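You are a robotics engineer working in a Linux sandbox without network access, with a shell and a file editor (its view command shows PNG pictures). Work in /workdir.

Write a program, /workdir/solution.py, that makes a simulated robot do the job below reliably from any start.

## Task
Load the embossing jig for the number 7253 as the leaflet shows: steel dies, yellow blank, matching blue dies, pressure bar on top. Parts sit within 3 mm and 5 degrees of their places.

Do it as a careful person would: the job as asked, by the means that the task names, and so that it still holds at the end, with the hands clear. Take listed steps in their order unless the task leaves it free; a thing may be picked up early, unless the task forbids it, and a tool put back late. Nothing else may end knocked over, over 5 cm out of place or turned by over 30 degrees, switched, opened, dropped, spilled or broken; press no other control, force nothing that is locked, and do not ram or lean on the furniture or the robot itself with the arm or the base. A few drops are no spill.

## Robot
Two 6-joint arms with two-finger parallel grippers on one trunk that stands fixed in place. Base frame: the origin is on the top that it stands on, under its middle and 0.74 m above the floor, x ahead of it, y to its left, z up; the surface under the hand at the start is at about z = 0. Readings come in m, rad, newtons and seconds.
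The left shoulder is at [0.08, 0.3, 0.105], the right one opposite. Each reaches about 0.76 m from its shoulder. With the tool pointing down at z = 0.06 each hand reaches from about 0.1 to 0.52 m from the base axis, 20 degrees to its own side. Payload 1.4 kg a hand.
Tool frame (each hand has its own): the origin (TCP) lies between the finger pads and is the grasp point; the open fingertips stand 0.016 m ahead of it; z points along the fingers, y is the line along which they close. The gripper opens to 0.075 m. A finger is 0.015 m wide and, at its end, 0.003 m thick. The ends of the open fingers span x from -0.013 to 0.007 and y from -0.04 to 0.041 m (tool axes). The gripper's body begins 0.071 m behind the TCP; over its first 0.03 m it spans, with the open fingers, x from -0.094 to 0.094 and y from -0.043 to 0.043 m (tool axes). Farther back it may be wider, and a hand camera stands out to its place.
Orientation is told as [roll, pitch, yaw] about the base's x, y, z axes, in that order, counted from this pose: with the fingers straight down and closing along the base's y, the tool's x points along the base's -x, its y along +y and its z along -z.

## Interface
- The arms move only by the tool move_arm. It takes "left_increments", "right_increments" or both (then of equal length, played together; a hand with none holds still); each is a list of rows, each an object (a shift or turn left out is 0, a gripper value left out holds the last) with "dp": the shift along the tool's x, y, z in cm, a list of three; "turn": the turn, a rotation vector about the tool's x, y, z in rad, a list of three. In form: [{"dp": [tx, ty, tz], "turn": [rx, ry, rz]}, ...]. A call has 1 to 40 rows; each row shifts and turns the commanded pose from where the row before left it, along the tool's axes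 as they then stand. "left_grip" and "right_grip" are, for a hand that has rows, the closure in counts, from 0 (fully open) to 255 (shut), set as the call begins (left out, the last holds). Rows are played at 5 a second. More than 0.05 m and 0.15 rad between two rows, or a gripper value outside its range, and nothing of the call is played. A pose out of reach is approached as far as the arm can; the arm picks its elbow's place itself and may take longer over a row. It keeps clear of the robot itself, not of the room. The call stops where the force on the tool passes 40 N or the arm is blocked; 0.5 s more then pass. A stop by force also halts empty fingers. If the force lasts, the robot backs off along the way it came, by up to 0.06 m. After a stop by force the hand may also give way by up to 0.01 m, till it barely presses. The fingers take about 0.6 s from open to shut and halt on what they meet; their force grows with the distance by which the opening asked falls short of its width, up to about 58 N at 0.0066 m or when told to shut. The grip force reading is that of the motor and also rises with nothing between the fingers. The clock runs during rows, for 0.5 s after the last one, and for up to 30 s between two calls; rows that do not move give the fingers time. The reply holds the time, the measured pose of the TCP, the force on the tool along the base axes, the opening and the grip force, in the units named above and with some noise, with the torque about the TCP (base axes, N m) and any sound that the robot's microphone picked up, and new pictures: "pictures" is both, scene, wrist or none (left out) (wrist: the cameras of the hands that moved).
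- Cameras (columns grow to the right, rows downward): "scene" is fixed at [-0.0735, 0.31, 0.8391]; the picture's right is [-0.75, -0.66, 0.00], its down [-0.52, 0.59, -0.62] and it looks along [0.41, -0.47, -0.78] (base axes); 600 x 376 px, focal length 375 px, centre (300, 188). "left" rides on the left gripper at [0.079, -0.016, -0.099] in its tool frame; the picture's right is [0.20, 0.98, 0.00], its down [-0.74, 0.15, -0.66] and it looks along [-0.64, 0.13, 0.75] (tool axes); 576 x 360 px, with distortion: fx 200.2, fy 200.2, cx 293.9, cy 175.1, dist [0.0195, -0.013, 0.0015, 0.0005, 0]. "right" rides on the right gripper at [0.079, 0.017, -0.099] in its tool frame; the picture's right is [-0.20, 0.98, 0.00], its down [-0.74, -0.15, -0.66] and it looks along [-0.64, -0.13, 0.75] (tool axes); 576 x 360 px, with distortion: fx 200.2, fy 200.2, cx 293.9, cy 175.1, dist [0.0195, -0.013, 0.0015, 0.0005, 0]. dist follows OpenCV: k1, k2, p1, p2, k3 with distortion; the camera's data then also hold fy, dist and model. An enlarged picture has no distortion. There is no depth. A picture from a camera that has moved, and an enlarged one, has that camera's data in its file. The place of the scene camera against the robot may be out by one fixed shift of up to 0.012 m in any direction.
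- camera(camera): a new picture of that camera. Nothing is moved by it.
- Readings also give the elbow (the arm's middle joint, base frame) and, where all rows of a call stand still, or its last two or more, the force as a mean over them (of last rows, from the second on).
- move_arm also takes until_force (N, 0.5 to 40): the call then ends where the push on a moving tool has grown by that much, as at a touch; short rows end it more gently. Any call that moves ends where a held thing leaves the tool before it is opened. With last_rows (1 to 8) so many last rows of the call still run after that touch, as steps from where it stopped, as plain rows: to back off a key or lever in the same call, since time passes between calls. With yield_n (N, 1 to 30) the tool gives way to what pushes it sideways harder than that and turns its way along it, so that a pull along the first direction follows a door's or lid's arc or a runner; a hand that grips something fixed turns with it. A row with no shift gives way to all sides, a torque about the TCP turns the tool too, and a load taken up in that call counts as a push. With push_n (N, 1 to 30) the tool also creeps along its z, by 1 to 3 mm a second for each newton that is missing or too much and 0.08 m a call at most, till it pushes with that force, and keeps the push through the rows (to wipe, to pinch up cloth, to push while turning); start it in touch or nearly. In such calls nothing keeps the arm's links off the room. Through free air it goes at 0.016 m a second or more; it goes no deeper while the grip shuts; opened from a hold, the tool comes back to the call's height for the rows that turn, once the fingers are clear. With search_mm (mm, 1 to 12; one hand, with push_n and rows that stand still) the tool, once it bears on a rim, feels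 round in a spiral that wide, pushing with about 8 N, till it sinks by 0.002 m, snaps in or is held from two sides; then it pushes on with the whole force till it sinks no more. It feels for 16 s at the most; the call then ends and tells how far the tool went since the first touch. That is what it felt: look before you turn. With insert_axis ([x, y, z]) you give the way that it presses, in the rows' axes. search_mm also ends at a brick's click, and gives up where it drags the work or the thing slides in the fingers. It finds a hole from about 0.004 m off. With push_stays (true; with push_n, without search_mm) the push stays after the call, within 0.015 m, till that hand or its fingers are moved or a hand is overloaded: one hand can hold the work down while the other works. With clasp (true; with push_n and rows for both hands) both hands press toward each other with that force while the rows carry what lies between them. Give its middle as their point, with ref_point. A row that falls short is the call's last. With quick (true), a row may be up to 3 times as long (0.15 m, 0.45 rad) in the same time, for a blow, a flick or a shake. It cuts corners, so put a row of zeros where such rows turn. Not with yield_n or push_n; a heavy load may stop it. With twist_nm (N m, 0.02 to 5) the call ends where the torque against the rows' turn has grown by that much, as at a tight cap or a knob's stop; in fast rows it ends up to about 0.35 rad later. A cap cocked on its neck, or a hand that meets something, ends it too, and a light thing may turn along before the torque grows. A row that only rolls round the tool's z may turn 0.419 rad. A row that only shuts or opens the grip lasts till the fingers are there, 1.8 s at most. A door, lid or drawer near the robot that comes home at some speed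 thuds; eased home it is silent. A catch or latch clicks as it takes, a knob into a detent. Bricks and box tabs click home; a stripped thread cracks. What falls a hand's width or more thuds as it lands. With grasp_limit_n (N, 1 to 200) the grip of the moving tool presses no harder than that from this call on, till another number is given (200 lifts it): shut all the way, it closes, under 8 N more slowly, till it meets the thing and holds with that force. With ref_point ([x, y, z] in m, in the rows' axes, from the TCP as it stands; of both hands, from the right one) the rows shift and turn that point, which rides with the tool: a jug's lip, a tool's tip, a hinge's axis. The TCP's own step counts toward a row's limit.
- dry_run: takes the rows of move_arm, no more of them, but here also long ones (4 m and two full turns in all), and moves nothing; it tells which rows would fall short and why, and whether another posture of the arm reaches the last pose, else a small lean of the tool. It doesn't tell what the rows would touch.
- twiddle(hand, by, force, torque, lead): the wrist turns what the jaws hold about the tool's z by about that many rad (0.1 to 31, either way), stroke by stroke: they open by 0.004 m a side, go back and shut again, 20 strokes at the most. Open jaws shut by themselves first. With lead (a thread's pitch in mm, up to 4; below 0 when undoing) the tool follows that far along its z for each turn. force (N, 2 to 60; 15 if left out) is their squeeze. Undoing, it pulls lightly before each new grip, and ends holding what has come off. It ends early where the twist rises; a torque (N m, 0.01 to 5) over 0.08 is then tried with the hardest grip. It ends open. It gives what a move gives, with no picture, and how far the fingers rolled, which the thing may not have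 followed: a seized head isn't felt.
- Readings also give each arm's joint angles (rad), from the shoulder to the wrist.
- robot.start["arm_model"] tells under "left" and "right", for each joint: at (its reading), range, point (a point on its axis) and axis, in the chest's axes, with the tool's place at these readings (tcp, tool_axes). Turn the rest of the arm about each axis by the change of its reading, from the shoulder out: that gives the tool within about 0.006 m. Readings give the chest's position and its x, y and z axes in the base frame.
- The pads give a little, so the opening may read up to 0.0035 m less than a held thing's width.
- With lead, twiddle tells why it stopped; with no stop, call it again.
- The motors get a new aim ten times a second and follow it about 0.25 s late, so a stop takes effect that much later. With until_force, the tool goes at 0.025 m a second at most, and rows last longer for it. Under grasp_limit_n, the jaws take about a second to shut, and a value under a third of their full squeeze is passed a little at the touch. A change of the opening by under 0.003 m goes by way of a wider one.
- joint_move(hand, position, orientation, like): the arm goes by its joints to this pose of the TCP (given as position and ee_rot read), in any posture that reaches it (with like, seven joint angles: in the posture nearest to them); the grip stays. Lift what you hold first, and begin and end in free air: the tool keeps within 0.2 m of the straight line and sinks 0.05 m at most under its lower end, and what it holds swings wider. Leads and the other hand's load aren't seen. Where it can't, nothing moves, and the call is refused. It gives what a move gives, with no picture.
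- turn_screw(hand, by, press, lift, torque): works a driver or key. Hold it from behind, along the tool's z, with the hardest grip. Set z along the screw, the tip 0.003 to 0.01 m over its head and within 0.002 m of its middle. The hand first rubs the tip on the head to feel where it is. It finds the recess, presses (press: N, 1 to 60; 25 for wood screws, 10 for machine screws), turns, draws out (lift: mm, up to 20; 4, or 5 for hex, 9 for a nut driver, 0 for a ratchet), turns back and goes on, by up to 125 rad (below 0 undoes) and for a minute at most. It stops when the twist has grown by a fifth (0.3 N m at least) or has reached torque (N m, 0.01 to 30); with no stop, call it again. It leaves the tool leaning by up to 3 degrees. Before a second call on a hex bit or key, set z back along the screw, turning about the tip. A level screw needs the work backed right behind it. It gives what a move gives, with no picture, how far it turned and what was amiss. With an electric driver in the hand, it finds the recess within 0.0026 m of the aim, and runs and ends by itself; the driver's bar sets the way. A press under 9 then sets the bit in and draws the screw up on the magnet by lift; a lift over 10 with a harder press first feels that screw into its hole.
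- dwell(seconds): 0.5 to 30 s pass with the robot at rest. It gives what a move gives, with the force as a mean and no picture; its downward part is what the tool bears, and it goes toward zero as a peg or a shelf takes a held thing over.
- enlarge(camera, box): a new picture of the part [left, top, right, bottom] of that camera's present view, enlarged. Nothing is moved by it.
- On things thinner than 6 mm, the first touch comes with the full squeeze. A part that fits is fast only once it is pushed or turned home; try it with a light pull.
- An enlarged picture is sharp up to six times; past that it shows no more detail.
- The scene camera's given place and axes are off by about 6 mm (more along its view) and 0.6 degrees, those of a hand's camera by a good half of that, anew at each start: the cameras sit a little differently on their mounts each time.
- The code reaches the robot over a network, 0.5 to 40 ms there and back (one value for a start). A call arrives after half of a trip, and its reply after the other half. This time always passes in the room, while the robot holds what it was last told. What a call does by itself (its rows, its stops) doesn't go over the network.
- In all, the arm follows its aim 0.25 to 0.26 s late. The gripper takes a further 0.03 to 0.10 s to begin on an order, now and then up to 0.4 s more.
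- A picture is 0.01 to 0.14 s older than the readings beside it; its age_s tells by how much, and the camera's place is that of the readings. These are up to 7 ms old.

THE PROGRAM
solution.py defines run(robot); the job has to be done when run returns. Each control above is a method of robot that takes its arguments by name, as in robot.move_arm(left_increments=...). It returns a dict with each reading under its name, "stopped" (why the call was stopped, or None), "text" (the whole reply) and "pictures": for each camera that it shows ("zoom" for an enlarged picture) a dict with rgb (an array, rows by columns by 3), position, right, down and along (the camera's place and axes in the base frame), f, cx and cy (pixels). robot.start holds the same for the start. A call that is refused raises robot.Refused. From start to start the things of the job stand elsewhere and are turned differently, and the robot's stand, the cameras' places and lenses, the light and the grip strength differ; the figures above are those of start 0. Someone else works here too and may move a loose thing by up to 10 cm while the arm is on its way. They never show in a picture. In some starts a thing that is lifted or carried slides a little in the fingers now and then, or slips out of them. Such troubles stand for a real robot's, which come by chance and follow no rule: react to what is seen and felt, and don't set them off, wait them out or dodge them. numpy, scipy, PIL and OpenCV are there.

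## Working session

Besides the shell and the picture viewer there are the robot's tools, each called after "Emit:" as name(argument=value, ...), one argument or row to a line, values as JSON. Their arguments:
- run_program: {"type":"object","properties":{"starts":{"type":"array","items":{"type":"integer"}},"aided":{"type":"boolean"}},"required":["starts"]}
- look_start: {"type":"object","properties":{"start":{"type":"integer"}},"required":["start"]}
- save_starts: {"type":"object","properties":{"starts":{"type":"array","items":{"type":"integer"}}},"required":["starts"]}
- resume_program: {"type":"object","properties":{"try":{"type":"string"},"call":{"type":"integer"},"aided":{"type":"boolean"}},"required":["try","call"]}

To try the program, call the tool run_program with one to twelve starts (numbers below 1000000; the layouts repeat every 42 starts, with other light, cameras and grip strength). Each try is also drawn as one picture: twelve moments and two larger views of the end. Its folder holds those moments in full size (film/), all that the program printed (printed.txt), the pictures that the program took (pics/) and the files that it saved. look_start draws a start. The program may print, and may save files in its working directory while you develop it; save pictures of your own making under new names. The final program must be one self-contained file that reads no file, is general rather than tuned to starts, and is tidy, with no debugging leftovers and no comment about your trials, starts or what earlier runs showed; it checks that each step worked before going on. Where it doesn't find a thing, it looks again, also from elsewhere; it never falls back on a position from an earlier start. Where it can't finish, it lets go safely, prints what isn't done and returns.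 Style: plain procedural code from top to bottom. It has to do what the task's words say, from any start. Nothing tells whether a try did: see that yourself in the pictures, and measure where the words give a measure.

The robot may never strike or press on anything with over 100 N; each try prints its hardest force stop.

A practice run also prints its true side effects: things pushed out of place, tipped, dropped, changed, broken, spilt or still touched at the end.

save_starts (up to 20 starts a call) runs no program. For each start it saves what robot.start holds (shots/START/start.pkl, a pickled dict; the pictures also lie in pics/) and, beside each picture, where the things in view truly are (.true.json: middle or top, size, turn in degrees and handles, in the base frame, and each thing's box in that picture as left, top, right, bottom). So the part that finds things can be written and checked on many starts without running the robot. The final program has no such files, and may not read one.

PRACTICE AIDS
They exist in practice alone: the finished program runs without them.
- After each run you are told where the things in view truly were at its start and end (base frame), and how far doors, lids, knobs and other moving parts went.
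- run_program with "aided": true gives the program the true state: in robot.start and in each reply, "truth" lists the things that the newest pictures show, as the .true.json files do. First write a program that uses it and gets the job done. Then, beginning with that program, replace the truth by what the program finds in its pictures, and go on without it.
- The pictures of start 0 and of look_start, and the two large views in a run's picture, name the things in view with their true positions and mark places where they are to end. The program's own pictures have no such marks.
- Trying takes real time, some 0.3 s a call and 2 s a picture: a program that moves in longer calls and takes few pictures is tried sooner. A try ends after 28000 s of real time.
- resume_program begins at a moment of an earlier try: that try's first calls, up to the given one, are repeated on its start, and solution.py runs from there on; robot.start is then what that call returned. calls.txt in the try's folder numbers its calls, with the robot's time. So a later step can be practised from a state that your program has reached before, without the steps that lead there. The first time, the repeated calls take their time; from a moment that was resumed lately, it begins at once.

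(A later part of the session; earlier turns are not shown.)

```bash
cd /workdir/dev; sed -n 118,250p src/b_vision.py; cat src/c_motion.py
```

```text
            upright = np.array([[*corner, z] for z in np.arange(0.003, tall - 0.002, 0.001)])
            out = unit(np.cross([0, 0, 1], upright - eye))
            found.append((upright, 0 * out + [0, 0, 1], out * np.sign(out[0, :2] @ np.sign(corner)), colour, 'foot'))
    return found


def facing(name, eye):
    """1 if an eye in a thing's frame has a fair view of its top, -1 if of its underside, else 0."""
    slope = unit(eye - middle_of(name)[:3, 3])[2]
    return int(np.sign(slope)) * (abs(slope) > 0.3)


def edges(name, frame, eye, pinned):
    """What a thing shows to an eye, in its frame: (points, tangents, normals away from the colour, colour, rule)."""
    kind, face, eye = kind_of(name), face_up(frame), apply(inverse(frame), eye)
    lines, foot, side = outlines(name, face), stance(name, face)[0], facing(name, eye)
    found = [(apply(foot, points), tangents @ foot[:3, :3].T, normals @ foot[:3, :3].T, colour, rule)
             for points, tangents, normals, colour, rule in body_edges(name, face, apply(inverse(foot), eye))]
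    if kind == 'jig':
        found.append(flat_edge(*lines['stripe'], 'yellow', 'rim'))
    for cut in ['holes'] * (kind in HOLES and not pinned) + ['digit'] * (kind == 'blue') if side else []:
        found.append(flat_edge(lines[cut][0] * [1, 1, side > 0], lines[cut][1], COLOUR[kind], 'hole'))
    if kind == 'steel' and (face == 3 or side > 0):
        points, normals = lines['digit']
        far = ((eye - points) * normals).sum(1) < 0.1 * eye[2]
        found.append(flat_edge(points[far], normals[far], 'white', 'rim'))
    return found


def hidden(points, eye, name, frame):
    """Which points a part at this frame hides from the eye."""
    box = corners(name, 0.0015)
    start, end = apply(inverse(frame), points), apply(inverse(frame), eye)
    times = (np.array([box.min(0), box.max(0) + [0, 0, 0.001]])[:, None] - start) / (end - start + 1e-9)
    return np.maximum(times.min(0).max(1), 0) < np.minimum(times.max(0).min(1), 1)


def seek(view, pixels, normals, colour, rule, reach):
    """How far along its normal each edge lies in the picture, and how sure that is."""
    steps = np.arange(-np.ceil(reach) - 4, np.ceil(reach) + 4.01, 0.5)
    at = pixels[:, None] + normals[:, None] * steps[None, :, None]
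    rgb, member = sample(view.rgb, at), sample(view.maps[colour], at)
    inner, outer, light = member[:, 3:-13], member[:, 13:-3], rgb.mean(2) + 8
    slope, drop = np.linalg.norm(rgb[:, 9:-7] - rgb[:, 7:-9], axis=2), np.log(light[:, 4:-12] / light[:, 12:-4])
    if rule == 'hole':
        likely = np.maximum(inner, ramp(drop, 0.5, 1) * 0.6) * ramp(drop, 0.05, 0.3)
    elif rule == 'crease':
        likely = inner * ramp(abs(drop), 0.03, 0.2)
    elif (colour, rule) == ('grey', 'foot'):
        likely = ramp(-drop, 0.05, 0.3) * (1 - outer)
    else:
        likely = inner * (1 - outer)
    if reach < 3.5 and rule in ('rim', 'foot'):
        likely = np.maximum(likely, 0.4)
    steps, contrast = steps[8:-8], slope / (light[:, 8:-8] + 20)
    peak = np.zeros(slope.shape, bool)
    peak[:, 1:-1] = (slope[:, 1:-1] >= slope[:, :-2]) & (slope[:, 1:-1] > slope[:, 2:]) & (contrast[:, 1:-1] > 0.03)
    score = peak * likely * np.sqrt(np.minimum(contrast, 0.5)) * np.exp(-0.7 * (steps / reach) ** 2)
    row, best = np.arange(len(score)), np.clip(score.argmax(1), 2, len(steps) - 3)
    hump = np.stack([slope[row, best + d] for d in range(-2, 3)], 1)
    hump = np.maximum(hump - 0.5 * hump[:, 2:3], 0) + 1e-9
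    sure = (score[row, best] > 0) * likely[row, best] * ramp(contrast[row, best], 0.02, 0.12)
    return steps[best] + 0.5 * hump @ np.arange(-2, 3) / hump.sum(1), sure


def visible(view, points, screens):
    seen = sample(view.clear, project(view, points)[None])[0] > 0.99
    for name, frame in screens.items():
        if name != 'jig' and seen.any():
            seen &= ~hidden(points, view.pose[:3, 3], name, frame)
    return seen


def slopes_at(view, points, across, frame):
    """How far points of a thing move along these directions of the picture as it is shifted and turned."""
    local = (points - view.pose[:3, 3]) @ view.pose[:3, :3]
    shift = np.c_[across, -(across * local[:, :2]).sum(1) / local[:, 2]] * view.f / local[:, 2:] @ view.pose[:3, :3].T
    return np.c_[shift, np.cross(points - frame[:3, 3], shift)]


def pin_rows(view, frame, reach, screens):
    """Rows like those of the edges, for the bright tops of the jig's pins and posts."""
    eye, rows = apply(inverse(frame), view.pose[:3, 3]), [np.zeros((0, 9))]
    for x, y, radius, tip, top in PINS:
        centre, slant = apply(frame, [[x, y, top]]), (eye[:2] - [x, y]) / (eye[2] - top)
        scale, step = view.f / np.linalg.norm(centre - view.pose[:3, 3]), radius / 6
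        if np.linalg.norm(slant) > 1.8 or radius * scale < 2.5 or not visible(view, centre, screens)[0]:
            continue
        span, cell = min(max(reach / scale, 0.0015), 0.012), ground((0, 0), (12 * step,) * 2, step, 0)[..., :2]
        shaft = np.min([np.linalg.norm(cell - slant * depth, axis=2) for depth in np.arange(1, 8) * radius], 0) - radius
        cap = np.linalg.norm(cell, axis=2) - tip
        ring = (np.minimum(shaft, cap) > step) & (cap < 5 * step) & (cell @ unit(slant) < tip)
        grid = apply(frame, ground((x, y), (span + 12 * step,) * 2, step, top))
        match = cv2.matchTemplate(np.log(sample(view.rgb, project(view, grid)).min(2) + 20),
                                  np.float32((cap < 0) / (cap < 0).sum() - ring / ring.sum()), cv2.TM_CCORR)
        grid = grid[12:-12, 12:-12]
        score = match * np.exp(-0.3 * (np.linalg.norm(grid - centre, axis=2) / span) ** 2)
        peak = np.maximum(score - 0.9 * score.max(), 0) + 1e-9
        offset = project(view, np.tensordot(peak, grid, 2) / peak.sum()) - project(view, centre[0])
        loose = max(1, 0.0012 * scale / reach)
        rows.append(np.c_[slopes_at(view, centre[[0, 0]], np.eye(2), frame) / loose / 2, offset / loose / 2,
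                          [ramp(match.max(), 0.1, 0.35)] * 2, [20, 20]])
    return np.vstack(rows)


def edge_rows(view, name, frame, reach, riders, screens, pinned):
    """For each visible edge point: how a motion of the thing shifts it in the picture, its offset, its weight."""
    pieces = {name: frame, **{part: frame @ seat for part, seat in riders.items()}}
    rows = [pin_rows(view, frame, reach, {**pieces, **screens}) if name == 'jig' else np.zeros((0, 9))]
    for piece, where in pieces.items():
        others = {other: there for other, there in {**pieces, **screens}.items() if other != piece}
        for points, tangents, normals, colour, rule in edges(piece, where, view.pose[:3, 3], pinned or piece != name):
            seen = visible(view, apply(where, points), others) if len(points) else []
            if not any(seen):
                continue
            world, axes = apply(where, points[seen]), where[:3, :3].T
            pixels = project(view, world)
            along = unit(project(view, world + 1e-4 * tangents[seen] @ axes) - pixels)
            across = np.c_[along[:, 1], -along[:, 0]]
            across *= np.sign(((project(view, world + 1e-4 * normals[seen] @ axes) - pixels) * across).sum(1))[:, None]
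            rows.append(np.c_[slopes_at(view, world, across, frame), np.transpose(seek(view, pixels, across, colour, rule, reach)),
                              np.full(len(world), 0.5 if rule == 'foot' or (rule, piece) == ('crease', 'jig') else 1)])
    return np.vstack(rows)


def match_edges(views, name, guess, spread, doubt, riders, screens, pinned):
    """Draws a thing's edges onto those in the pictures, from coarse to fine."""
    frame, axes = guess.copy(), np.kron(np.eye(2), guess[:3, :3])
    prior = axes @ np.diag(1 / np.square(spread)) @ axes.T
    scales = [view.f / np.linalg.norm(view.pose[:3, 3] - guess[:3, 3]) for view in views]
    for level in doubt * 0.65 ** np.arange(int(np.log(doubt * max(scales) / 2) / np.log(1 / 0.65)) + 3):
        reaches = [np.clip(level * scale, 2, 40) for scale in scales]
        blocks = [edge_rows(view, name, frame, reach, riders, screens, pinned) for view, reach in zip(views, reaches)]
# ---------------------------------------------------------------- the robot's state

# The model holds for each arm six joint offsets, two rates of sag and a shift, then the jig's x, y and yaw.
ARM_GUESS = [0, -0.005, 0.008, 0, 0, 0, 0.015, -0.003, 0, 0, -0.003]
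ARM_DOUBT = [0.012, 0.012, 0.015, 0.035, 0.035, 0.04, 0.006, 0.005, 0.003, 0.003, 0.003]


class Trouble(Exception):
    """A step has not worked."""


def read_pose(reading, hand):
    return pose(Rotation.from_euler('xyz', reading[hand + '_ee_rot']).as_matrix() @ DOWN, reading[hand + '_position'])


def first_model(start):
    """The first guess at the model and its covariance. At the start the fingertips are read about right."""
    mix = np.eye(25)
    for first, hand in zip((0, 11), HANDS):
        tool = read_pose(start, hand)
        mix[first + 8:first + 11, first:first + 8] = np.transpose(
            [(tool - true_pose(1e-5 * e, hand, joints_for(hand, tool)))[:3, 3] for e in np.eye(25)[first:first + 8]]) / 1e-5
    return mix @ (ARM_GUESS * 2 + [0, 0, 0]), mix @ np.diag(np.square(ARM_DOUBT * 2 + [1, 1, 3])) @ mix.T


def new_bot(robot):
    """All that the program knows. traces holds the poses at which things were last seen for sure."""
    start = robot.start
    bot = SimpleNamespace(robot=robot, reading=start, arms={}, lenses={}, things={}, traces={}, loaded={}, held=None,
                          tried=[], duds=[], floor=np.zeros(FLOOR.shape[:2], np.float32))
    bot.model, bot.doubt = first_model(start)
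    for camera, picture in start['pictures'].items():
        bot.lenses[camera] = SimpleNamespace(pose=picture_pose(picture), f=picture['f'], cast=np.zeros(2),
                                             centre=np.array([picture['cx'], picture['cy']]),
                                             size=np.array(picture['rgb'].shape[1::-1]))
    for hand in HANDS:
        tool = read_pose(start, hand)
        bot.arms[hand] = SimpleNamespace(command=tool, side=np.zeros(6), trim=np.zeros(6), parked=False, adrift=False,
                                         mount=inverse(tool) @ bot.lenses[hand].pose)
    return bot


def forget(bot, name):
    bot.traces.setdefault(name, bot.things.pop(name))


def joint_errors(model, hand, joints):
    """How far the true joints are from their readings: fixed offsets, and the sag under the arm's weight."""
    errors = model[11 * HANDS.index(hand):]
    forearm = FOREARM * np.sin(joints[1] + joints[2] - KINK)
    return errors[:6] + [0, errors[6] * (2 * UPPER_ARM * np.sin(joints[1]) + forearm), errors[7] * forearm, 0, 0, 0]


def arm_shift(model, hand):
    return model[11 * HANDS.index(hand):][8:11]


def true_pose(model, hand, joints):
    return shifted(forward(hand, joints + joint_errors(model, hand, joints)), arm_shift(model, hand))


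def read_joints(bot, hand):
    return joints_for(hand, read_pose(bot.reading, hand))


def tool_pose(bot, hand):
    return true_pose(bot.model, hand, read_joints(bot, hand))


def motor_joints(bot, hand, tool):
    joints = joints_for(hand, shifted(tool, -arm_shift(bot.model, hand)))
    return joints - joint_errors(bot.model, hand, joints)


def radius_of(hand, frame):
    return np.linalg.norm(frame[:2, 3] - BASE[hand][:2])


def at_radius(hand, frame, radius):
    return shifted(frame, unit(np.r_[frame[:2, 3] - BASE[hand][:2], 0]) * (radius - radius_of(hand, frame)))


def leeway(bot, hand, tool):
    """The angle by which the joints, read and true, keep off their limits; below zero the pose is out of reach."""
    read, true = motor_joints(bot, hand, tool), joints_for(hand, at_radius(hand, tool, radius_of(hand, tool) + 0.003))
    least = joints_for(hand, shifted(tool, -arm_shift(bot.model, hand)))[2] - LIMITS[2, 0]
    return min(least, np.min([read - LIMITS[:, 0], LIMITS[:, 1] - read]),
               np.min([true - LIMITS[:, 0], LIMITS[:, 1] - true]) + 0.035)


def opening(bot, hand):
    return bot.reading[hand + '_gripper_width']


def learn(bot, hand, name, found, z):
    """Corrects the model by the sight of a thing that lies level at height z; the jig also keeps its place.

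    Returns the thing's pose under the corrected model.
    """
    joints, in_tool = read_joints(bot, hand), inverse(tool_pose(bot, hand)) @ found.pose

    def misfit(model):
        frame = true_pose(model, hand, joints) @ in_tool
        return np.r_[frame[:2, 3] - model[-3:-1], frame[2, 3] - z, -frame[1, 2], frame[0, 2],
                     wrap(yaw_of(frame) - model[-1])]

    used = list(range(6)) if name == 'jig' else [2, 3, 4]
    noise = (4 * found.error + np.diag(np.square([0.0013] * 3 + [0.006] * 3)))[np.ix_(used, used)]
    slopes = np.transpose([misfit(bot.model + 1e-5 * e) - misfit(bot.model) for e in np.eye(25)])[used] / 1e-5
    error = misfit(bot.model)[used]

    def surprise():
        return error @ np.linalg.solve(slopes @ bot.doubt @ slopes.T + noise, error)

    if name == 'jig' and surprise() > 25:
        bot.doubt[-3:, -3:] += np.eye(3)
    if surprise() < 40:
        gain = bot.doubt @ slopes.T @ np.linalg.inv(slopes @ bot.doubt @ slopes.T + noise)
        bot.model, bot.doubt = bot.model - gain @ error, bot.doubt - gain @ slopes @ bot.doubt
        bot.doubt += np.diag(np.square(([0.0004] * 8 + [0.0001] * 3) * 2 + [0.0003, 0.0003, 0.001]))
    return tool_pose(bot, hand) @ in_tool


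def look(bot, camera, points=None):
    """A new view from a camera: all that it sees, or enlarged so that it just shows these points."""
    lens = bot.lenses[camera]
    if camera in HANDS:
        lens.pose = tool_pose(bot, camera) @ bot.arms[camera].mount
    middle, half = lens.size / 2, lens.size / 2
    if points is not None:
        pixels = np.clip(project(lens, points), 0, lens.size)
        half = half * np.clip((np.ptp(pixels, axis=0) / lens.size).max(), 1 / 6, 1)
        middle = np.clip((pixels.min(0) + pixels.max(0)) / 2, half, lens.size - half)
    box = [int(value) for value in np.round([*(middle - half), *(middle + half)])]
    view = make_view(bot.robot.enlarge(camera=camera, box=box)['pictures']['zoom'], lens.pose, lens.cast)
    view.clear[:3], view.clear[-3:], view.clear[:, :3], view.clear[:, -3:] = 0, 0, 0, 0
    if camera in HANDS:
        cover_hand(view, tool_pose(bot, camera), opening(bot, camera))
    return view


# ---------------------------------------------------------------- moving

def between(start, goal, step, angle):
    """Poses along the straight way to the goal, the goal included."""
    shift, turn = goal[:3, 3] - start[:3, 3], turn_of(inverse(start) @ goal)
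    count = max(1, int(np.ceil(max(np.linalg.norm(shift) / step, np.linalg.norm(turn) / angle))))
    return [pose(start[:3, :3] @ rotation(turn * s), start[:3, 3] + shift * s) for s in np.arange(1, count + 1) / count]


def row_to(start, goal):
    step = inverse(start) @ goal
    return {'dp': (100 * step[:3, 3]).tolist(), 'turn': turn_of(step).tolist()}


def play(bot, hand, rows, width=None, **options):
    """Plays rows. A stop or a row that falls short leaves the arm adrift: its commanded pose is only known roughly."""
    arm = bot.arms[hand]
    arm.parked = False
    if width is not None:
        options[hand + '_grip'] = int(round(255 * (1 - np.clip(width, 0, OPEN) / OPEN)))
    for first in range(0, len(rows), 40):
        bot.reading = bot.robot.move_arm(**{hand + '_increments': rows[first:first + 40]}, **options)
        arm.adrift |= bool(bot.reading['stopped']) or 'out of reach' in bot.reading['text']
        if bot.reading['stopped']:
            raise Trouble(f"the {hand} arm was stopped: {bot.reading['stopped']}")


def anchor(bot, hand):
    """Makes the measured pose the commanded one, by a move that goes nowhere."""
    arm, reading = bot.arms[hand], bot.reading
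    arm.command, arm.trim = read_pose(reading, hand), np.zeros(6)
    with suppress(bot.robot.Refused):
        bot.reading = bot.robot.joint_move(hand=hand, position=reading[hand + '_position'],
                                           orientation=reading[hand + '_ee_rot'], like=reading[hand + '_joint angles'])
        arm.adrift = False


def move(bot, hand, goals, width=None, step=0.03, rest=1, free=True):
    """Takes the tool through the goals, leading each joint by its friction. In free air it learns what else lags."""
    if bot.arms[hand].adrift:
        anchor(bot, hand)
    arm, here, last, rows = bot.arms[hand], tool_pose(bot, hand), read_joints(bot, hand), []
    for goal in goals:
        for frame in between(here, goal, step, 0.12):
            wanted = motor_joints(bot, hand, frame)
            arm.side, last = np.clip(arm.side + (wanted - last) / 0.0015, -1, 1), wanted
            for command in between(arm.command, forward(hand, wanted + arm.trim + FRICTION * arm.side), 0.045, 0.145):
                rows.append(row_to(arm.command, command))
                arm.command = command
        here = goal
    play(bot, hand, rows + [{}] * rest, width)
    if free:
        arm.trim = arm.trim + 0.7 * (last - read_joints(bot, hand))
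        arm.adrift |= abs(arm.trim).max() > 0.04
        if distance(tool_pose(bot, hand), here) > 0.025:
            arm.adrift = True
            raise Trouble(f'the {hand} arm has not got to its goal')


def lower(bot, hand, goal, step, up=(0, 0, 1)):
    """Comes down on a line through the goal step by step, so that friction keeps each joint on one side."""
    height = max(tool_pose(bot, hand)[2, 3] - goal[2, 3], 0)
    for rest in np.linspace(height, 0, int(np.ceil(height / step)) + 1)[1:]:
        if tool_pose(bot, hand)[2, 3] - goal[2, 3] > rest + 0.0005:
            move(bot, hand, [shifted(goal, np.multiply(up, rest / up[2]))], step=0.012)


def sink(bot, hand, goal):
    """Goes down toward the goal until it is there or rests on something, pressing only lightly."""
    lead = 0.008
    while lead < 0.015:
        height = tool_pose(bot, hand)[2, 3] - goal[2, 3]
        if height < 0.002:
            return
        move(bot, hand, [raised(goal, max(height - lead, 0.007 - lead))], step=0.003, rest=2, free=False)
        if tool_pose(bot, hand)[2, 3] - goal[2, 3] > height - 0.0015:
            lead += 0.005


def lift(bot, hand, height):
    """Raises the hand, straight up as far as the arm reaches."""
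    here = tool_pose(bot, hand)
    move(bot, hand, [within_reach(bot, hand, raised(here, height * s)) for s in (0.1, 0.4, 0.7, 1)], step=0.008)


def grip(bot, hand, width, **options):
    play(bot, hand, [{}] * 5, width, **options)
```

```bash
cd /workdir/dev; cat src/d_plan.py
```

```text
# ---------------------------------------------------------------- keeping clear

CELL = 0.004
FLOOR = ground((0.4, 0), (0.6, 1.0), CELL, 0)
GRIPPER = np.array([*product(np.linspace(-0.094, 0.03, 9), np.linspace(-0.045, 0.045, 7), [-0.071]),
                    *product((0.048, 0.064, 0.08, 0.096), np.linspace(-0.034, 0.034, 5), [-0.083])])
WRIST_MOTOR = np.array([*product((-0.1, -0.065), (-0.03, 0, 0.03), (-0.03, 0.03))])


def cells(points):
    return np.clip(np.round((points[..., :2] - FLOOR[0, 0, :2]) / CELL).astype(np.int32), 0,
                   np.array(FLOOR.shape[1::-1], np.int32) - 1)


def stamp(heights, points, height):
    area = cv2.fillConvexPoly(np.zeros(heights.shape, np.uint8), cv2.convexHull(cells(points)), 1) > 0
    heights[area] = np.maximum(heights[area], height)


def map_floor(bot, views):
    """The heights of all that is not part of the job: low things, the white leaflet, the wall behind the table."""
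    table, white = (np.max([cv2.morphologyEx(np.uint8(overhead(view, view.maps[colour], FLOOR) > 0.5),
                                             cv2.MORPH_OPEN, disc(least)) for view in views], 0)
                    for colour, least in (('table', 7), ('white', 1)))
    for name, frame in bot.things.items():
        stamp(table, apply(frame, corners(name, 0.014)), 1)
    other = cv2.morphologyEx(1 - table, cv2.MORPH_OPEN, disc(5))
    sheet = cv2.morphologyEx(other & white, cv2.MORPH_CLOSE, disc(13)) & other & (FLOOR[..., 0] > 0.2)
    sheet = cv2.dilate(cv2.morphologyEx(sheet, cv2.MORPH_OPEN, disc(23)), disc(61)) & other
    depth = CELL * cv2.distanceTransform(cv2.morphologyEx(sheet, cv2.MORPH_OPEN, disc(15)), cv2.DIST_L2, 3)
    bot.floor = np.float32(np.maximum(0.028 * other, np.minimum(3 * depth, 0.27)))
    labels = cv2.connectedComponents(table)[1]
    top = np.zeros(table.shape)
    stamp(top, FLOOR[labels == 1 + np.bincount(labels.ravel())[1:].argmax()], 1)
    bot.floor[np.maximum.accumulate(top, axis=1) > top] = 1
    for place, radius, height in ((BASE['left'], 0.04, 0.15), (BASE['right'], 0.04, 0.15), (np.zeros(3), 0.03, 0.6)):
        bot.floor[np.linalg.norm(FLOOR[..., :2] - place[:2], axis=2) < radius] = height


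def obstacles(bot, without, margin):
    """A map of the heights of all things but these, each widened by the margin."""
    heights = bot.floor.copy()
    frames = {name: frame for name, frame in bot.things.items() if name not in without}
    if 'jig' in frames:
        frames.update({name: frames['jig'] @ seat for name, seat in bot.loaded.items()})
        for x, y, radius, _, top in PINS:
            stamp(heights, apply(frames['jig'], np.c_[rectangle(radius, radius) + [x, y], np.zeros(4)]), FEET + top)
    for name, frame in frames.items():
        box = apply(frame, corners(name))
        stamp(heights, box, box[:, 2].max() + RELIEF)
    return cv2.dilate(heights, disc(2 * round(margin / CELL) + 1))


def finger_points(width):
    sections = [(0.013, -0.006, 0.003, 0.003), (0.0, -0.013, 0.009, 0.007), (-0.02, -0.02, 0.015, 0.014),
                (-0.045, -0.035, 0.022, 0.025)]
    return [(x, side * (width / 2 + y), z) for z, back, front, thick in sections
            for side in (-1, 1) for x in (back, (back + front) / 2, front) for y in (0, thick)]


def hand_points(hand, tool, width):
    """Points on the fingers, the gripper's body, the camera and the motor that stands out from the wrist."""
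    wrist = forward(hand, joints_for(hand, tool) * [1, 1, 1, 1, 0, 0])
    return np.vstack([apply(tool, finger_points(width)), apply(tool, GRIPPER), apply(wrist, WRIST_MOTOR - TOOL)])


def part_points(name):
    width, length, _ = SIZE[kind_of(name)]
    return np.vstack([*ground((0, 0), (width / 2, length / 2), min(width / 4, 0.009), 0), corners(name)])


def value_at(image, points):
    at = cells(points)
    return image[at[..., 1], at[..., 0]]


def clearance(heights, points):
    return (points[:, 2] - value_at(heights, points)).min()


def within_reach(bot, hand, frame):
    """The pose, drawn toward the arm's base as far as it takes."""
    for pull in np.arange(0, 0.2, 0.005):
        nearer = at_radius(hand, frame, radius_of(hand, frame) - pull)
        if leeway(bot, hand, nearer) > 0.03:
            return nearer
    return frame


def levelled(tool, held):
    """The tool's pose, tilted so that the part that it holds is level."""
    up = (tool @ held)[:3, 2]
    return pose(rotation(unit(np.cross(up, [0, 0, 1])) * np.arccos(np.clip(up[2], -1, 1))) @ tool[:3, :3], tool[:3, 3])


def upper_hull(values):
    hull = []
    for i, value in enumerate(values):
        while len(hull) > 1 and ((values[hull[-1]] - values[hull[-2]]) * (i - hull[-2])
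                                 <= (value - values[hull[-2]]) * (hull[-1] - hull[-2])):
            hull.pop()
        hull.append(i)
    return np.interp(np.arange(len(values)), hull, values[hull])


def by_joints(hand, first, last):
    count = 2 + int(np.max(abs(last - first) * [25, 25, 25, 15, 15, 10]))
    return [forward(hand, first + s * (last - first)) for s in np.linspace(0, 1, count)]


def route(bot, hand, start, goal, width, name=None, held=None):
    """Poses that take the hand, and a part held level, over the obstacles and no higher; None if there is no way."""
    load = np.zeros((0, 3)) if name is None else apply(held, part_points(name))
    swing = by_joints(hand, joints_for(hand, start), joints_for(hand, goal))
    if name is not None and tilt_of(goal @ held) < 0.1:
        swing = [levelled(frame, held) for frame in swing]
    spare = min(0.012, leeway(bot, hand, start) - 0.004)
    for margin, aside in ((0.02, 0.012), (0.012, 0.008), (0.005, 0.004)):
        heights = obstacles(bot, [name], aside)
        for widest in (1.0, 0.48, 0.42, 0.36, 0.3, 0.24):
            arc = [at_radius(hand, frame, np.clip(radius_of(hand, frame), 0.17, widest)) for frame in swing]
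            path = [start] + between(start, arc[0], 0.012, 0.1) + arc[1:] + between(arc[-1], goal, 0.012, 0.1)
            z = np.array([frame[2, 3] for frame in path])
            lowest = z + margin - [clearance(heights, np.vstack([hand_points(hand, frame, width), apply(frame, load)]))
                                   for frame in path]
            lifts = np.maximum(upper_hull(lowest) - z, 0)
            path = [raised(frame, lift) for frame, lift in zip(path, lifts)]
            if max(lifts[0], lifts[-1]) < 0.07 and all(leeway(bot, hand, frame) > spare for frame in path[1:]):
                return path + [goal]
    return None


def thinned(path, step):
    """The path with poses about a step apart, slower and with a halt at either end."""
    kept = [path[0], path[0]]
    for i, frame in enumerate(path[1:-2], 1):
        stride = step * min(1, 0.3 + 0.15 * min(i, len(path) - 2 - i))
        if distance(kept[-1], frame) > stride or np.linalg.norm(turn_of(inverse(kept[-1]) @ frame)) > 3.5 * stride:
            kept.append(frame)
    return kept + [path[-2], path[-2], path[-1]]


def clear_of_robot(bot, hand, paths, spare):
    """Whether the robot itself lets the arm follow these paths, with so much to spare near its bases and trunk."""
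    if bot.arms[hand].adrift:
        anchor(bot, hand)
    poses = [bot.arms[hand].command]
    for frame in [path[i] for path in paths for i in np.unique(np.linspace(0, len(path) - 1, 20).astype(int))]:
        toward = min([(post - frame[:3, 3]) * [1, 1, 0] for post in (*BASE.values(), np.zeros(3))], key=np.linalg.norm)
        inward = min(spare, 0.2 * distance(frame, paths[0][0]) - 0.004) * (np.linalg.norm(toward) < 0.17)
        if radius_of(hand, frame) < 0.5:
            poses.append(forward(hand, motor_joints(bot, hand, shifted(frame, inward * unit(toward)))))
    rows = [row_to(a, b) for a, b in zip(poses, poses[1:])]
    return not rows or 'fall short' not in bot.robot.dry_run(**{hand + '_increments': rows})['text']


def drawn_in(base, roll=0.0):
    """A high posture close to the arm's base."""
    return np.array([base, -0.45, 1.75, 1.45, 0, roll])


def way_to(bot, hand, goal, width):
    """The route from where the hand is, with what it holds. A parked arm turns toward the goal before it reaches out."""
    load = (bot.held.name, bot.held.pose) if bot.held and bot.held.hand == hand else ()
    lead = [tool_pose(bot, hand)]
    if bot.arms[hand].parked:
        lead = by_joints(hand, joints_for(hand, lead[0]), drawn_in(joints_for(hand, goal)[0]))
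    path = route(bot, hand, lead[-1], goal, max(opening(bot, hand), width or 0), *load)
    return path and lead[:-1] + path


def travel(bot, hand, goal, width=None):
    path = way_to(bot, hand, goal, width)
    if path is None:
        raise Trouble(f'the {hand} arm has no clear way')
    bot.arms[hand].adrift |= abs(bot.arms[hand].trim).max() > 0.015
    move(bot, hand, thinned(path, 0.016 if bot.held else 0.022), width, step=0.04)


def swing_to(bot, hand, joints):
    """Goes to a posture high above all things by way of the joints; an empty hand opens."""
    start, width = read_joints(bot, hand), None if bot.held and bot.held.hand == hand else OPEN
    path = [start + s * (joints - start) for s in np.linspace(0, 1, 2 + int(8 * abs(joints - start).max()))]
    move(bot, hand, [true_pose(bot.model, hand, q) for q in path[1:]], width, step=0.04, rest=2)


def rise(bot, hand):
    """Draws the hand in and lifts it above all things."""
    if tool_pose(bot, hand)[2, 3] < 0.2 or radius_of(hand, tool_pose(bot, hand)) > 0.3:
        base, roll = read_joints(bot, hand)[[0, 5]]
        joints = drawn_in(base, np.clip(roll, -1.8, 1.8))
        if way_to(bot, hand, forward(hand, joints), None):
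            travel(bot, hand, forward(hand, joints))
        else:
            lift(bot, hand, 0.07)
            swing_to(bot, hand, joints)


def park(bot, hand):
    """Takes a hand out of the other one's way and view."""
    if not bot.arms[hand].parked:
        rise(bot, hand)
        swing_to(bot, hand, drawn_in(1.1 * SIDE[hand]))
        bot.arms[hand].parked = True


def other_hand(hand):
    return HANDS[1 - HANDS.index(hand)]


def nearer_hand(frame):
    return min(HANDS, key=lambda hand: radius_of(hand, frame))


# ---------------------------------------------------------------- choosing grasps and places

FINGERTIP, FINGERTIP_RADIUS, HOVER, FAR = np.array([-0.002, 0, 0.009]), 0.007, 0.016, 0.63


@lru_cache(None)
def grasps(kind, face):
    """The ways to hold a part that has this face up: the tool's pose in the part's frame and how wide it opens.

    The blank is held off its middle, so that the camera sees its end, and the bar tilted so that it sees a hole.
    A snug grasp opens less, for narrow places; a shallow one takes the blank from the bare table.
    """
    foot, (width, length, height) = stance(kind, face)
    die, shifts, found = kind in DIES, {'blank': [0.05], 'bar': [-0.004]}.get(kind, [0, 0.018]), []
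    for quarter, pitch, lean, skew, shift, snug, shallow in product(
            (1, 3, 0, 2) if die else (1, 3), (0, 10, -10, 20, -20, 28, 35, -35, 40, 44), (0, 6, -6, 12, -12),
            (0, 15, -15, 30, -30) if die else (0,), shifts, (0, 1), (0, 1) if kind == 'blank' else (0,)):
        across, aside = quarter % 2 == 1, shift - shifts[0]
        if (not across and (skew or aside or lean)) or ((snug or shallow) and (skew or lean)):
            continue
        span = width / np.cos(np.radians(skew)) + 0.02 * np.tan(np.radians(abs(skew))) if across else length
        wide, slant = min(span + (0.009 if snug else 0.013 if lean else 0.02), OPEN), np.sin(np.radians(abs(lean)))
        low = max(0.003, 0.0005 + slant * wide / 2, height / 2 - FINGERTIP_RADIUS) + 0.003 * snug
        if kind == 'blank':
            low = -0.001 if shallow else -0.005 - slant * span / 2
        heading = rz(quarter * np.pi / 2)
        axes = heading @ rz(np.radians(skew)) @ rx(np.radians(lean)) @ ry(-np.radians(pitch)) @ DOWN
        tool = foot @ pose(axes, heading @ [-shift, 0, low + FINGERTIP_RADIUS] - axes @ FINGERTIP)
        cost = ((pitch + 2) / 18) ** 2 + abs(lean) / 3 + abs(skew) / 6 + aside / 0.005 + 7 * snug
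        cost += (0 if across else 2) + (kind == 'bar') * 3 * ramp(pitch, 10, -10)
        found.append(SimpleNamespace(cost=cost, tool=tool, wide=wide, span=width if across else length, up=foot[:3, 2],
                                     shallow=shallow, spot=(quarter % 2 if die else quarter, skew, shift, snug),
                                     square=face == 3 and not (skew or aside or (lean and kind != 'blank'))))
    return found


def span_of(name, held):
    return SIZE[kind_of(name)][abs(held[1, :3]).argmax()]


def touching_down(name, held, frame):
    """A held part's pose, moved so that it is over the origin and that it or the fingers touch the table."""
    box, fingers = apply(frame, corners(name)), apply(frame @ inverse(held), finger_points(span_of(name, held)))
    return shifted(frame, -np.r_[box.mean(0)[:2], min(box[:, 2].min(), fingers[:, 2].min() - 0.002)])


def laying(name, held):
    """(cost, pose as it is let go, pose at rest) for putting a held part down with its top as far up as can be.

    A part that was found on its side is tilted till it falls flat; a die found upside down is stood on its side.
    """
    if name == 'bar' and abs(held[1, 2]) > 0.7:
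        return 0, touching_down(name, held, pose(ry(0.7 * np.sign(held[2, 0])))), np.eye(4)
    for cost, face, slack in ((0, 3, 0.87), (15, 1, 0.28), (15, -1, 0.28), (30, -3, 0.3), (30, 2, 0.1), (30, -2, 0.1)):
        rest = inverse(stance(name, face)[0])
        tool = rest @ inverse(held)
        pitch = np.arctan2(tool[2, 0], -tool[2, 2])
        excess = pitch - np.clip(pitch, -0.72, 0.72)
        if abs(tool[2, 1]) < 0.4 and abs(excess) < slack:
            cost += 8 * abs(excess) * (1 + 4 * (face != 3))
            return cost, touching_down(name, held, tool @ pose(ry(-excess)) @ held), rest
    return 60, np.eye(4), np.eye(4)


def tops_for(name):
    """The heights at which a part passes the tops of posts or pins on its way down."""
    return {'bar': [POST_TOP], 'blank': [POST_TOP, PIN_TOP]}.get(name, [PIN_TOP])


def in_jig(name, slot, held):
    """The tool's pose in the jig's frame that seats the part. The blank goes in with the fingertips level."""
    if name == 'blank':
        lean = np.arctan2(held[1, 2], held[1, 0])
        lean = lean - np.pi * round(lean / np.pi)
        slot = raised(slot, SIZE['blank'][0] / 2 * abs(np.sin(lean))) @ pose(ry(lean))
    return slot @ inverse(held)


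def slot_for(bot, hand, name, held, spare=0.04):
    """(cost, slot) for the best way to put a part that is held so into the jig, or None."""
    options = []
    for slot in slots(name):
        seated = in_jig(name, slot, held)
        if abs(seated[0 if kind_of(name) in DIES else 1, 1]) < 0.97 or seated[2, 2] > -np.cos(0.53):
            continue
        tool = bot.things['jig'] @ seated
        hover = raised(tool, tops_for(name)[0] - slot[2, 3] + HOVER)
        room, points = min(leeway(bot, hand, tool), leeway(bot, hand, hover)), hand_points(hand, tool, 0.04)
        if room > spare and clearance(bot.floor, points) > 0.005:
            stretch = ramp(motor_joints(bot, hand, hover)[2], 0.9, 0.65)
            cramped = ramp(radius_of(hand, tool), 0.2, 0.12) + 4 * ramp(base_gap(points), 0.04, 0.01)
            options.append((0.1 / room + 6 * stretch + 2 * cramped, slot))
    return min(options, key=lambda option: option[0], default=None)


def base_gap(points):
    """How far these points keep from the room that the robot guards round each arm's base: a column on a plate."""
    x, y, z = np.vstack([points - base * [1, 1, 0] for base in BASE.values()]).T
    column, plate = [np.hypot(x, y) - 0.066, z - 0.115], [abs(x - 0.015) - 0.03, abs(y) - 0.108, z - 0.055]
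    return min(np.max(column, 0).min(), np.max(plate, 0).min())


def pick_cost(bot, hand, name, frame, grasp, heights):
    """What it costs to take a part at this pose with this grasp, or None where that can't be done."""
    tool = frame @ grasp.tool
    room = leeway(bot, hand, tool)
    if room < 0.025 or leeway(bot, hand, raised(tool, 0.022)) < 0.015:
        return None
    if name == 'blank' and grasp.shallow != (apply(frame, grasp.tool[:3, 3] * [1, 1, 0])[2] < 0.007):
        return None
    points = hand_points(hand, tool, grasp.wide)
    overlap = np.maximum(value_at(heights, points) - points[:, 2] - 0.002 * (points[:, 2] < 0.02), 0)
    if overlap.max() > 0.03:
        return None
    used = bot.tried.count((name, hand, id(grasp)))
    cramped = 40 * ramp(base_gap(points), 0.025, -0.015)
    return (grasp.cost + 0.05 / room + 2 * ramp(radius_of(hand, tool), 0.2, 0.12) + cramped + 3 * used
            + (20 + 500 * overlap.max() + 200 * overlap.sum() if overlap.any() else 0))


def direct_grasps(bot, name):
    """(cost, hand, grasp, slot) for the grasps with which a hand can put the part into the jig."""
    found = []
    for hand, grasp in product(HANDS, grasps(kind_of(name), 3)):
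        place = slot_for(bot, hand, name, inverse(grasp.tool)) if grasp.square else None
        if place:
            found.append((place[0], hand, grasp, place[1]))
    return found


def resting_places(bot, hand, name, held):
    """Free places on the table for a held part, best first by how well it can be taken from there to the jig."""
    wide, near = obstacles(bot, [name], 0.022), obstacles(bot, [name], 0.004)
    _, tilted, rest = laying(name, held)
    onward = direct_grasps(bot, name) if face_up(rest) == 3 else [
        (laying(name, inverse(grasp.tool))[0], arm, grasp, None)
        for arm, grasp in product(HANDS, grasps(kind_of(name), face_up(rest)))]
    onward.sort(key=lambda way: way[0] + way[2].cost)
    onward = [way for arm in HANDS for way in [way for way in onward if way[1] == arm][:6]]
    footprint, hold, places = part_points(name), tilted @ inverse(held), []
    width = span_of(name, held) + 0.026 * (1 - abs(hold[2, 1]))
    for x, y, yaw in product(np.arange(0.14, 0.58, 0.03), np.arange(-0.6, 0.61, 0.03), np.arange(12) * np.pi / 6):
        frame = lying(x, y, 0, yaw)
        tool = frame @ hold
        if not 0.2 < radius_of(hand, frame) < 0.56 or clearance(wide, apply(frame, footprint)) < 0:
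            continue
        if leeway(bot, hand, raised(tool, 0.04)) < 0.06 or leeway(bot, hand, tool) < 0.06:
            continue
        if clearance(near, hand_points(hand, raised(tool, 0.004), width)) < 0:
            continue
        costs = [(cost, pick_cost(bot, arm, name, frame @ rest, grasp, near)) for cost, arm, grasp, _ in onward
                 if radius_of(arm, frame) < 0.58]
        cost = min([a + b for a, b in costs if b is not None], default=90)
        places.append((cost + 3 * distance(frame, bot.things[name]) + 2 * distance(frame, bot.things['jig']), frame))
    return [frame for _, frame in sorted(places, key=lambda place: place[0])]


def over_slot(bot, name, slot, held, height=None):
    """The tool's pose that holds the part over its slot at a height in the jig's frame, or clear of the pins."""
    height = tops_for(name)[0] + HOVER if height is None else height
    return raised(bot.things['jig'] @ in_jig(name, slot, held), height - slot[2, 3])


def viewpoint(bot, hand, name, grasp):
    """A pose above a grasp from which the camera sees the whole part."""
    tool = raised(bot.things[name] @ grasp.tool, 0.04 if kind_of(name) in DIES else 0.07)
    if kind_of(name) not in DIES:
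        ahead = unit(tool[:3, 0] * [1, 1, 0])
        beyond = apply(inverse(tool) @ bot.things[name], corners(name))[:, 0].max() - 0.04
        tool = shifted(tool, ahead * max(beyond, 0) / (ahead @ tool[:3, 0]))
    gap = clearance(obstacles(bot, [], 0.008), hand_points(hand, tool, grasp.wide))
    return within_reach(bot, hand, raised(tool, np.clip(0.01 - gap, 0, 0.04)))


def choose_grasp(bot, name):
    """(hand, grasp) to take a part straight on to the jig if that is easy, else by way of the table; or None."""
    frame, heights, options = bot.things[name], obstacles(bot, [name], 0.004), []
    direct = {(hand, id(grasp)): (cost, slot) for cost, hand, grasp, slot in direct_grasps(bot, name)}
    for hand, grasp in product(HANDS, grasps(kind_of(name), face_up(frame))):
        cost = pick_cost(bot, hand, name, frame, grasp, heights) if radius_of(hand, frame) < 0.75 else None
        if cost is not None:
            detour = (40 if name == 'blank' else 6) + laying(name, inverse(grasp.tool))[0]
            onward, slot = direct.get((hand, id(grasp)), (detour, None))
            options.append((cost + onward, hand, grasp, slot))
    doubtful = []
    for _, hand, grasp, slot in sorted(options, key=lambda option: option[0])[:30]:
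        tool, held = frame @ grasp.tool, inverse(grasp.tool)
        path = way_to(bot, hand, viewpoint(bot, hand, name, grasp), grasp.wide)
        paths = [path and path + [tool]]
        if path and slot is not None:
            path = route(bot, hand, within_reach(bot, hand, raised(tool, 0.04)), over_slot(bot, name, slot, held),
                         grasp.span, name, held)
            paths.append(path and path + [over_slot(bot, name, slot, held, slot[2, 3])])
        if all(paths):
            park(bot, other_hand(hand))
            if clear_of_robot(bot, hand, paths, 0.012):
                return hand, grasp
            doubtful.append((hand, grasp, paths))
    for spare, (hand, grasp, paths) in product((0.004, -0.004, -0.015), doubtful):
        if bot.arms[other_hand(hand)].parked and clear_of_robot(bot, hand, paths, spare):
            return hand, grasp
    return None


def pushing(hand, point, roll, tilt):
    """The pose of a tool that leans out from the arm's base, with its shut fingertips low and through this point."""
    axes = rz(np.arctan2(*(point - BASE[hand])[1::-1])) @ ry(-tilt) @ rz(roll) @ DOWN
    return pose(axes, point - axes @ [0, 0, 0.016 - (point[2] - 0.006) / np.cos(tilt)])


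def stroke_for(bot, hand, touch, way, length, back, heights):
    """The tool's poses for a push that begins a little way back from the point of touch, or None."""
    for tilt, roll in product(np.arange(0.1, 1.1, 0.03), (1.5, -1.5)):
        first = pushing(hand, touch - back * way, roll, tilt)
        if leeway(bot, hand, at_radius(hand, raised(first, 0.02), radius_of(hand, first) + 0.004)) > 0.04:
            stroke = [pushing(hand, touch + s * way, roll, tilt) for s in np.arange(-back, length + 0.004, 0.008)]
            points = np.vstack([hand_points(hand, tool, 0) for tool in stroke[::2] + stroke[-1:]])
            points[points[:, 2] > 0.018, 2] -= 0.005
            if clearance(heights, points) > 0 and all(leeway(bot, hand, tool) > 0.04 for tool in stroke):
                return stroke
    return None


def pushes_from(bot, hand, name, frame, heights):
    """(shift, stroke) for the pushes on a long side of a die, aimed a little ahead of its middle."""
    foot, width = foot_of(name, frame), stance(name, face_up(frame))[1][0]
    for side, slant, length in product((-1, 1), np.radians([0, 15, -15, 30, -30]), (0.03, 0.06)):
        way = foot[:3, :3] @ [-side * np.cos(slant), np.sin(slant), 0]
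        swept = np.vstack([apply(frame, part_points(name)) + s * length * way for s in np.linspace(0.2, 1, 9)])
        if value_at(heights, swept).max() == 0 and radius_of(hand, shifted(frame, length * way)) < max(FAR, radius_of(hand, frame)):
            touch = apply(foot, [side * (width / 2 + 0.006), -0.75 * width * np.tan(slant), 0.012])
            back = 0.012 + 0.016 * max(side * foot[:3, 0] @ unit(touch - BASE[hand]), 0)
            stroke = stroke_for(bot, hand, touch, way, length, back, heights)
            if stroke:
                yield length * way, stroke


def choose_push(bot, name):
    """(hand, stroke, shift) for the first of the pushes that take a die to where it is easy to grasp, or None."""
    start, heights = bot.things[name], obstacles(bot, [name], 0.004)
    hand = nearer_hand(start)
    plain, wide = [way for way in grasps(kind_of(name), face_up(start)) if way.cost < 5], obstacles(bot, [name], 0.01)
    queue, seen = [(0, 0, start, None)], []
    while queue and len(seen) < 30:
        _, count, frame, first = queue.pop(int(np.argmin([entry[0] for entry in queue])))
        if any(distance(frame, other) < 0.012 for other in seen):
            continue
        seen.append(frame)
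        if first and any((pick_cost(bot, hand, name, frame, grasp, wide) or 99) < 12 for grasp in plain):
            return first
        for shift, stroke in pushes_from(bot, hand, name, frame, heights):
            moved = shifted(frame, shift)
            if first or way_to(bot, hand, within_reach(bot, hand, raised(stroke[0], 0.03)), 0):
                queue.append((abs(radius_of(hand, moved) - 0.4) + 0.02 * count, count + 1, moved,
                              first or (hand, stroke, shift)))
    return None
```

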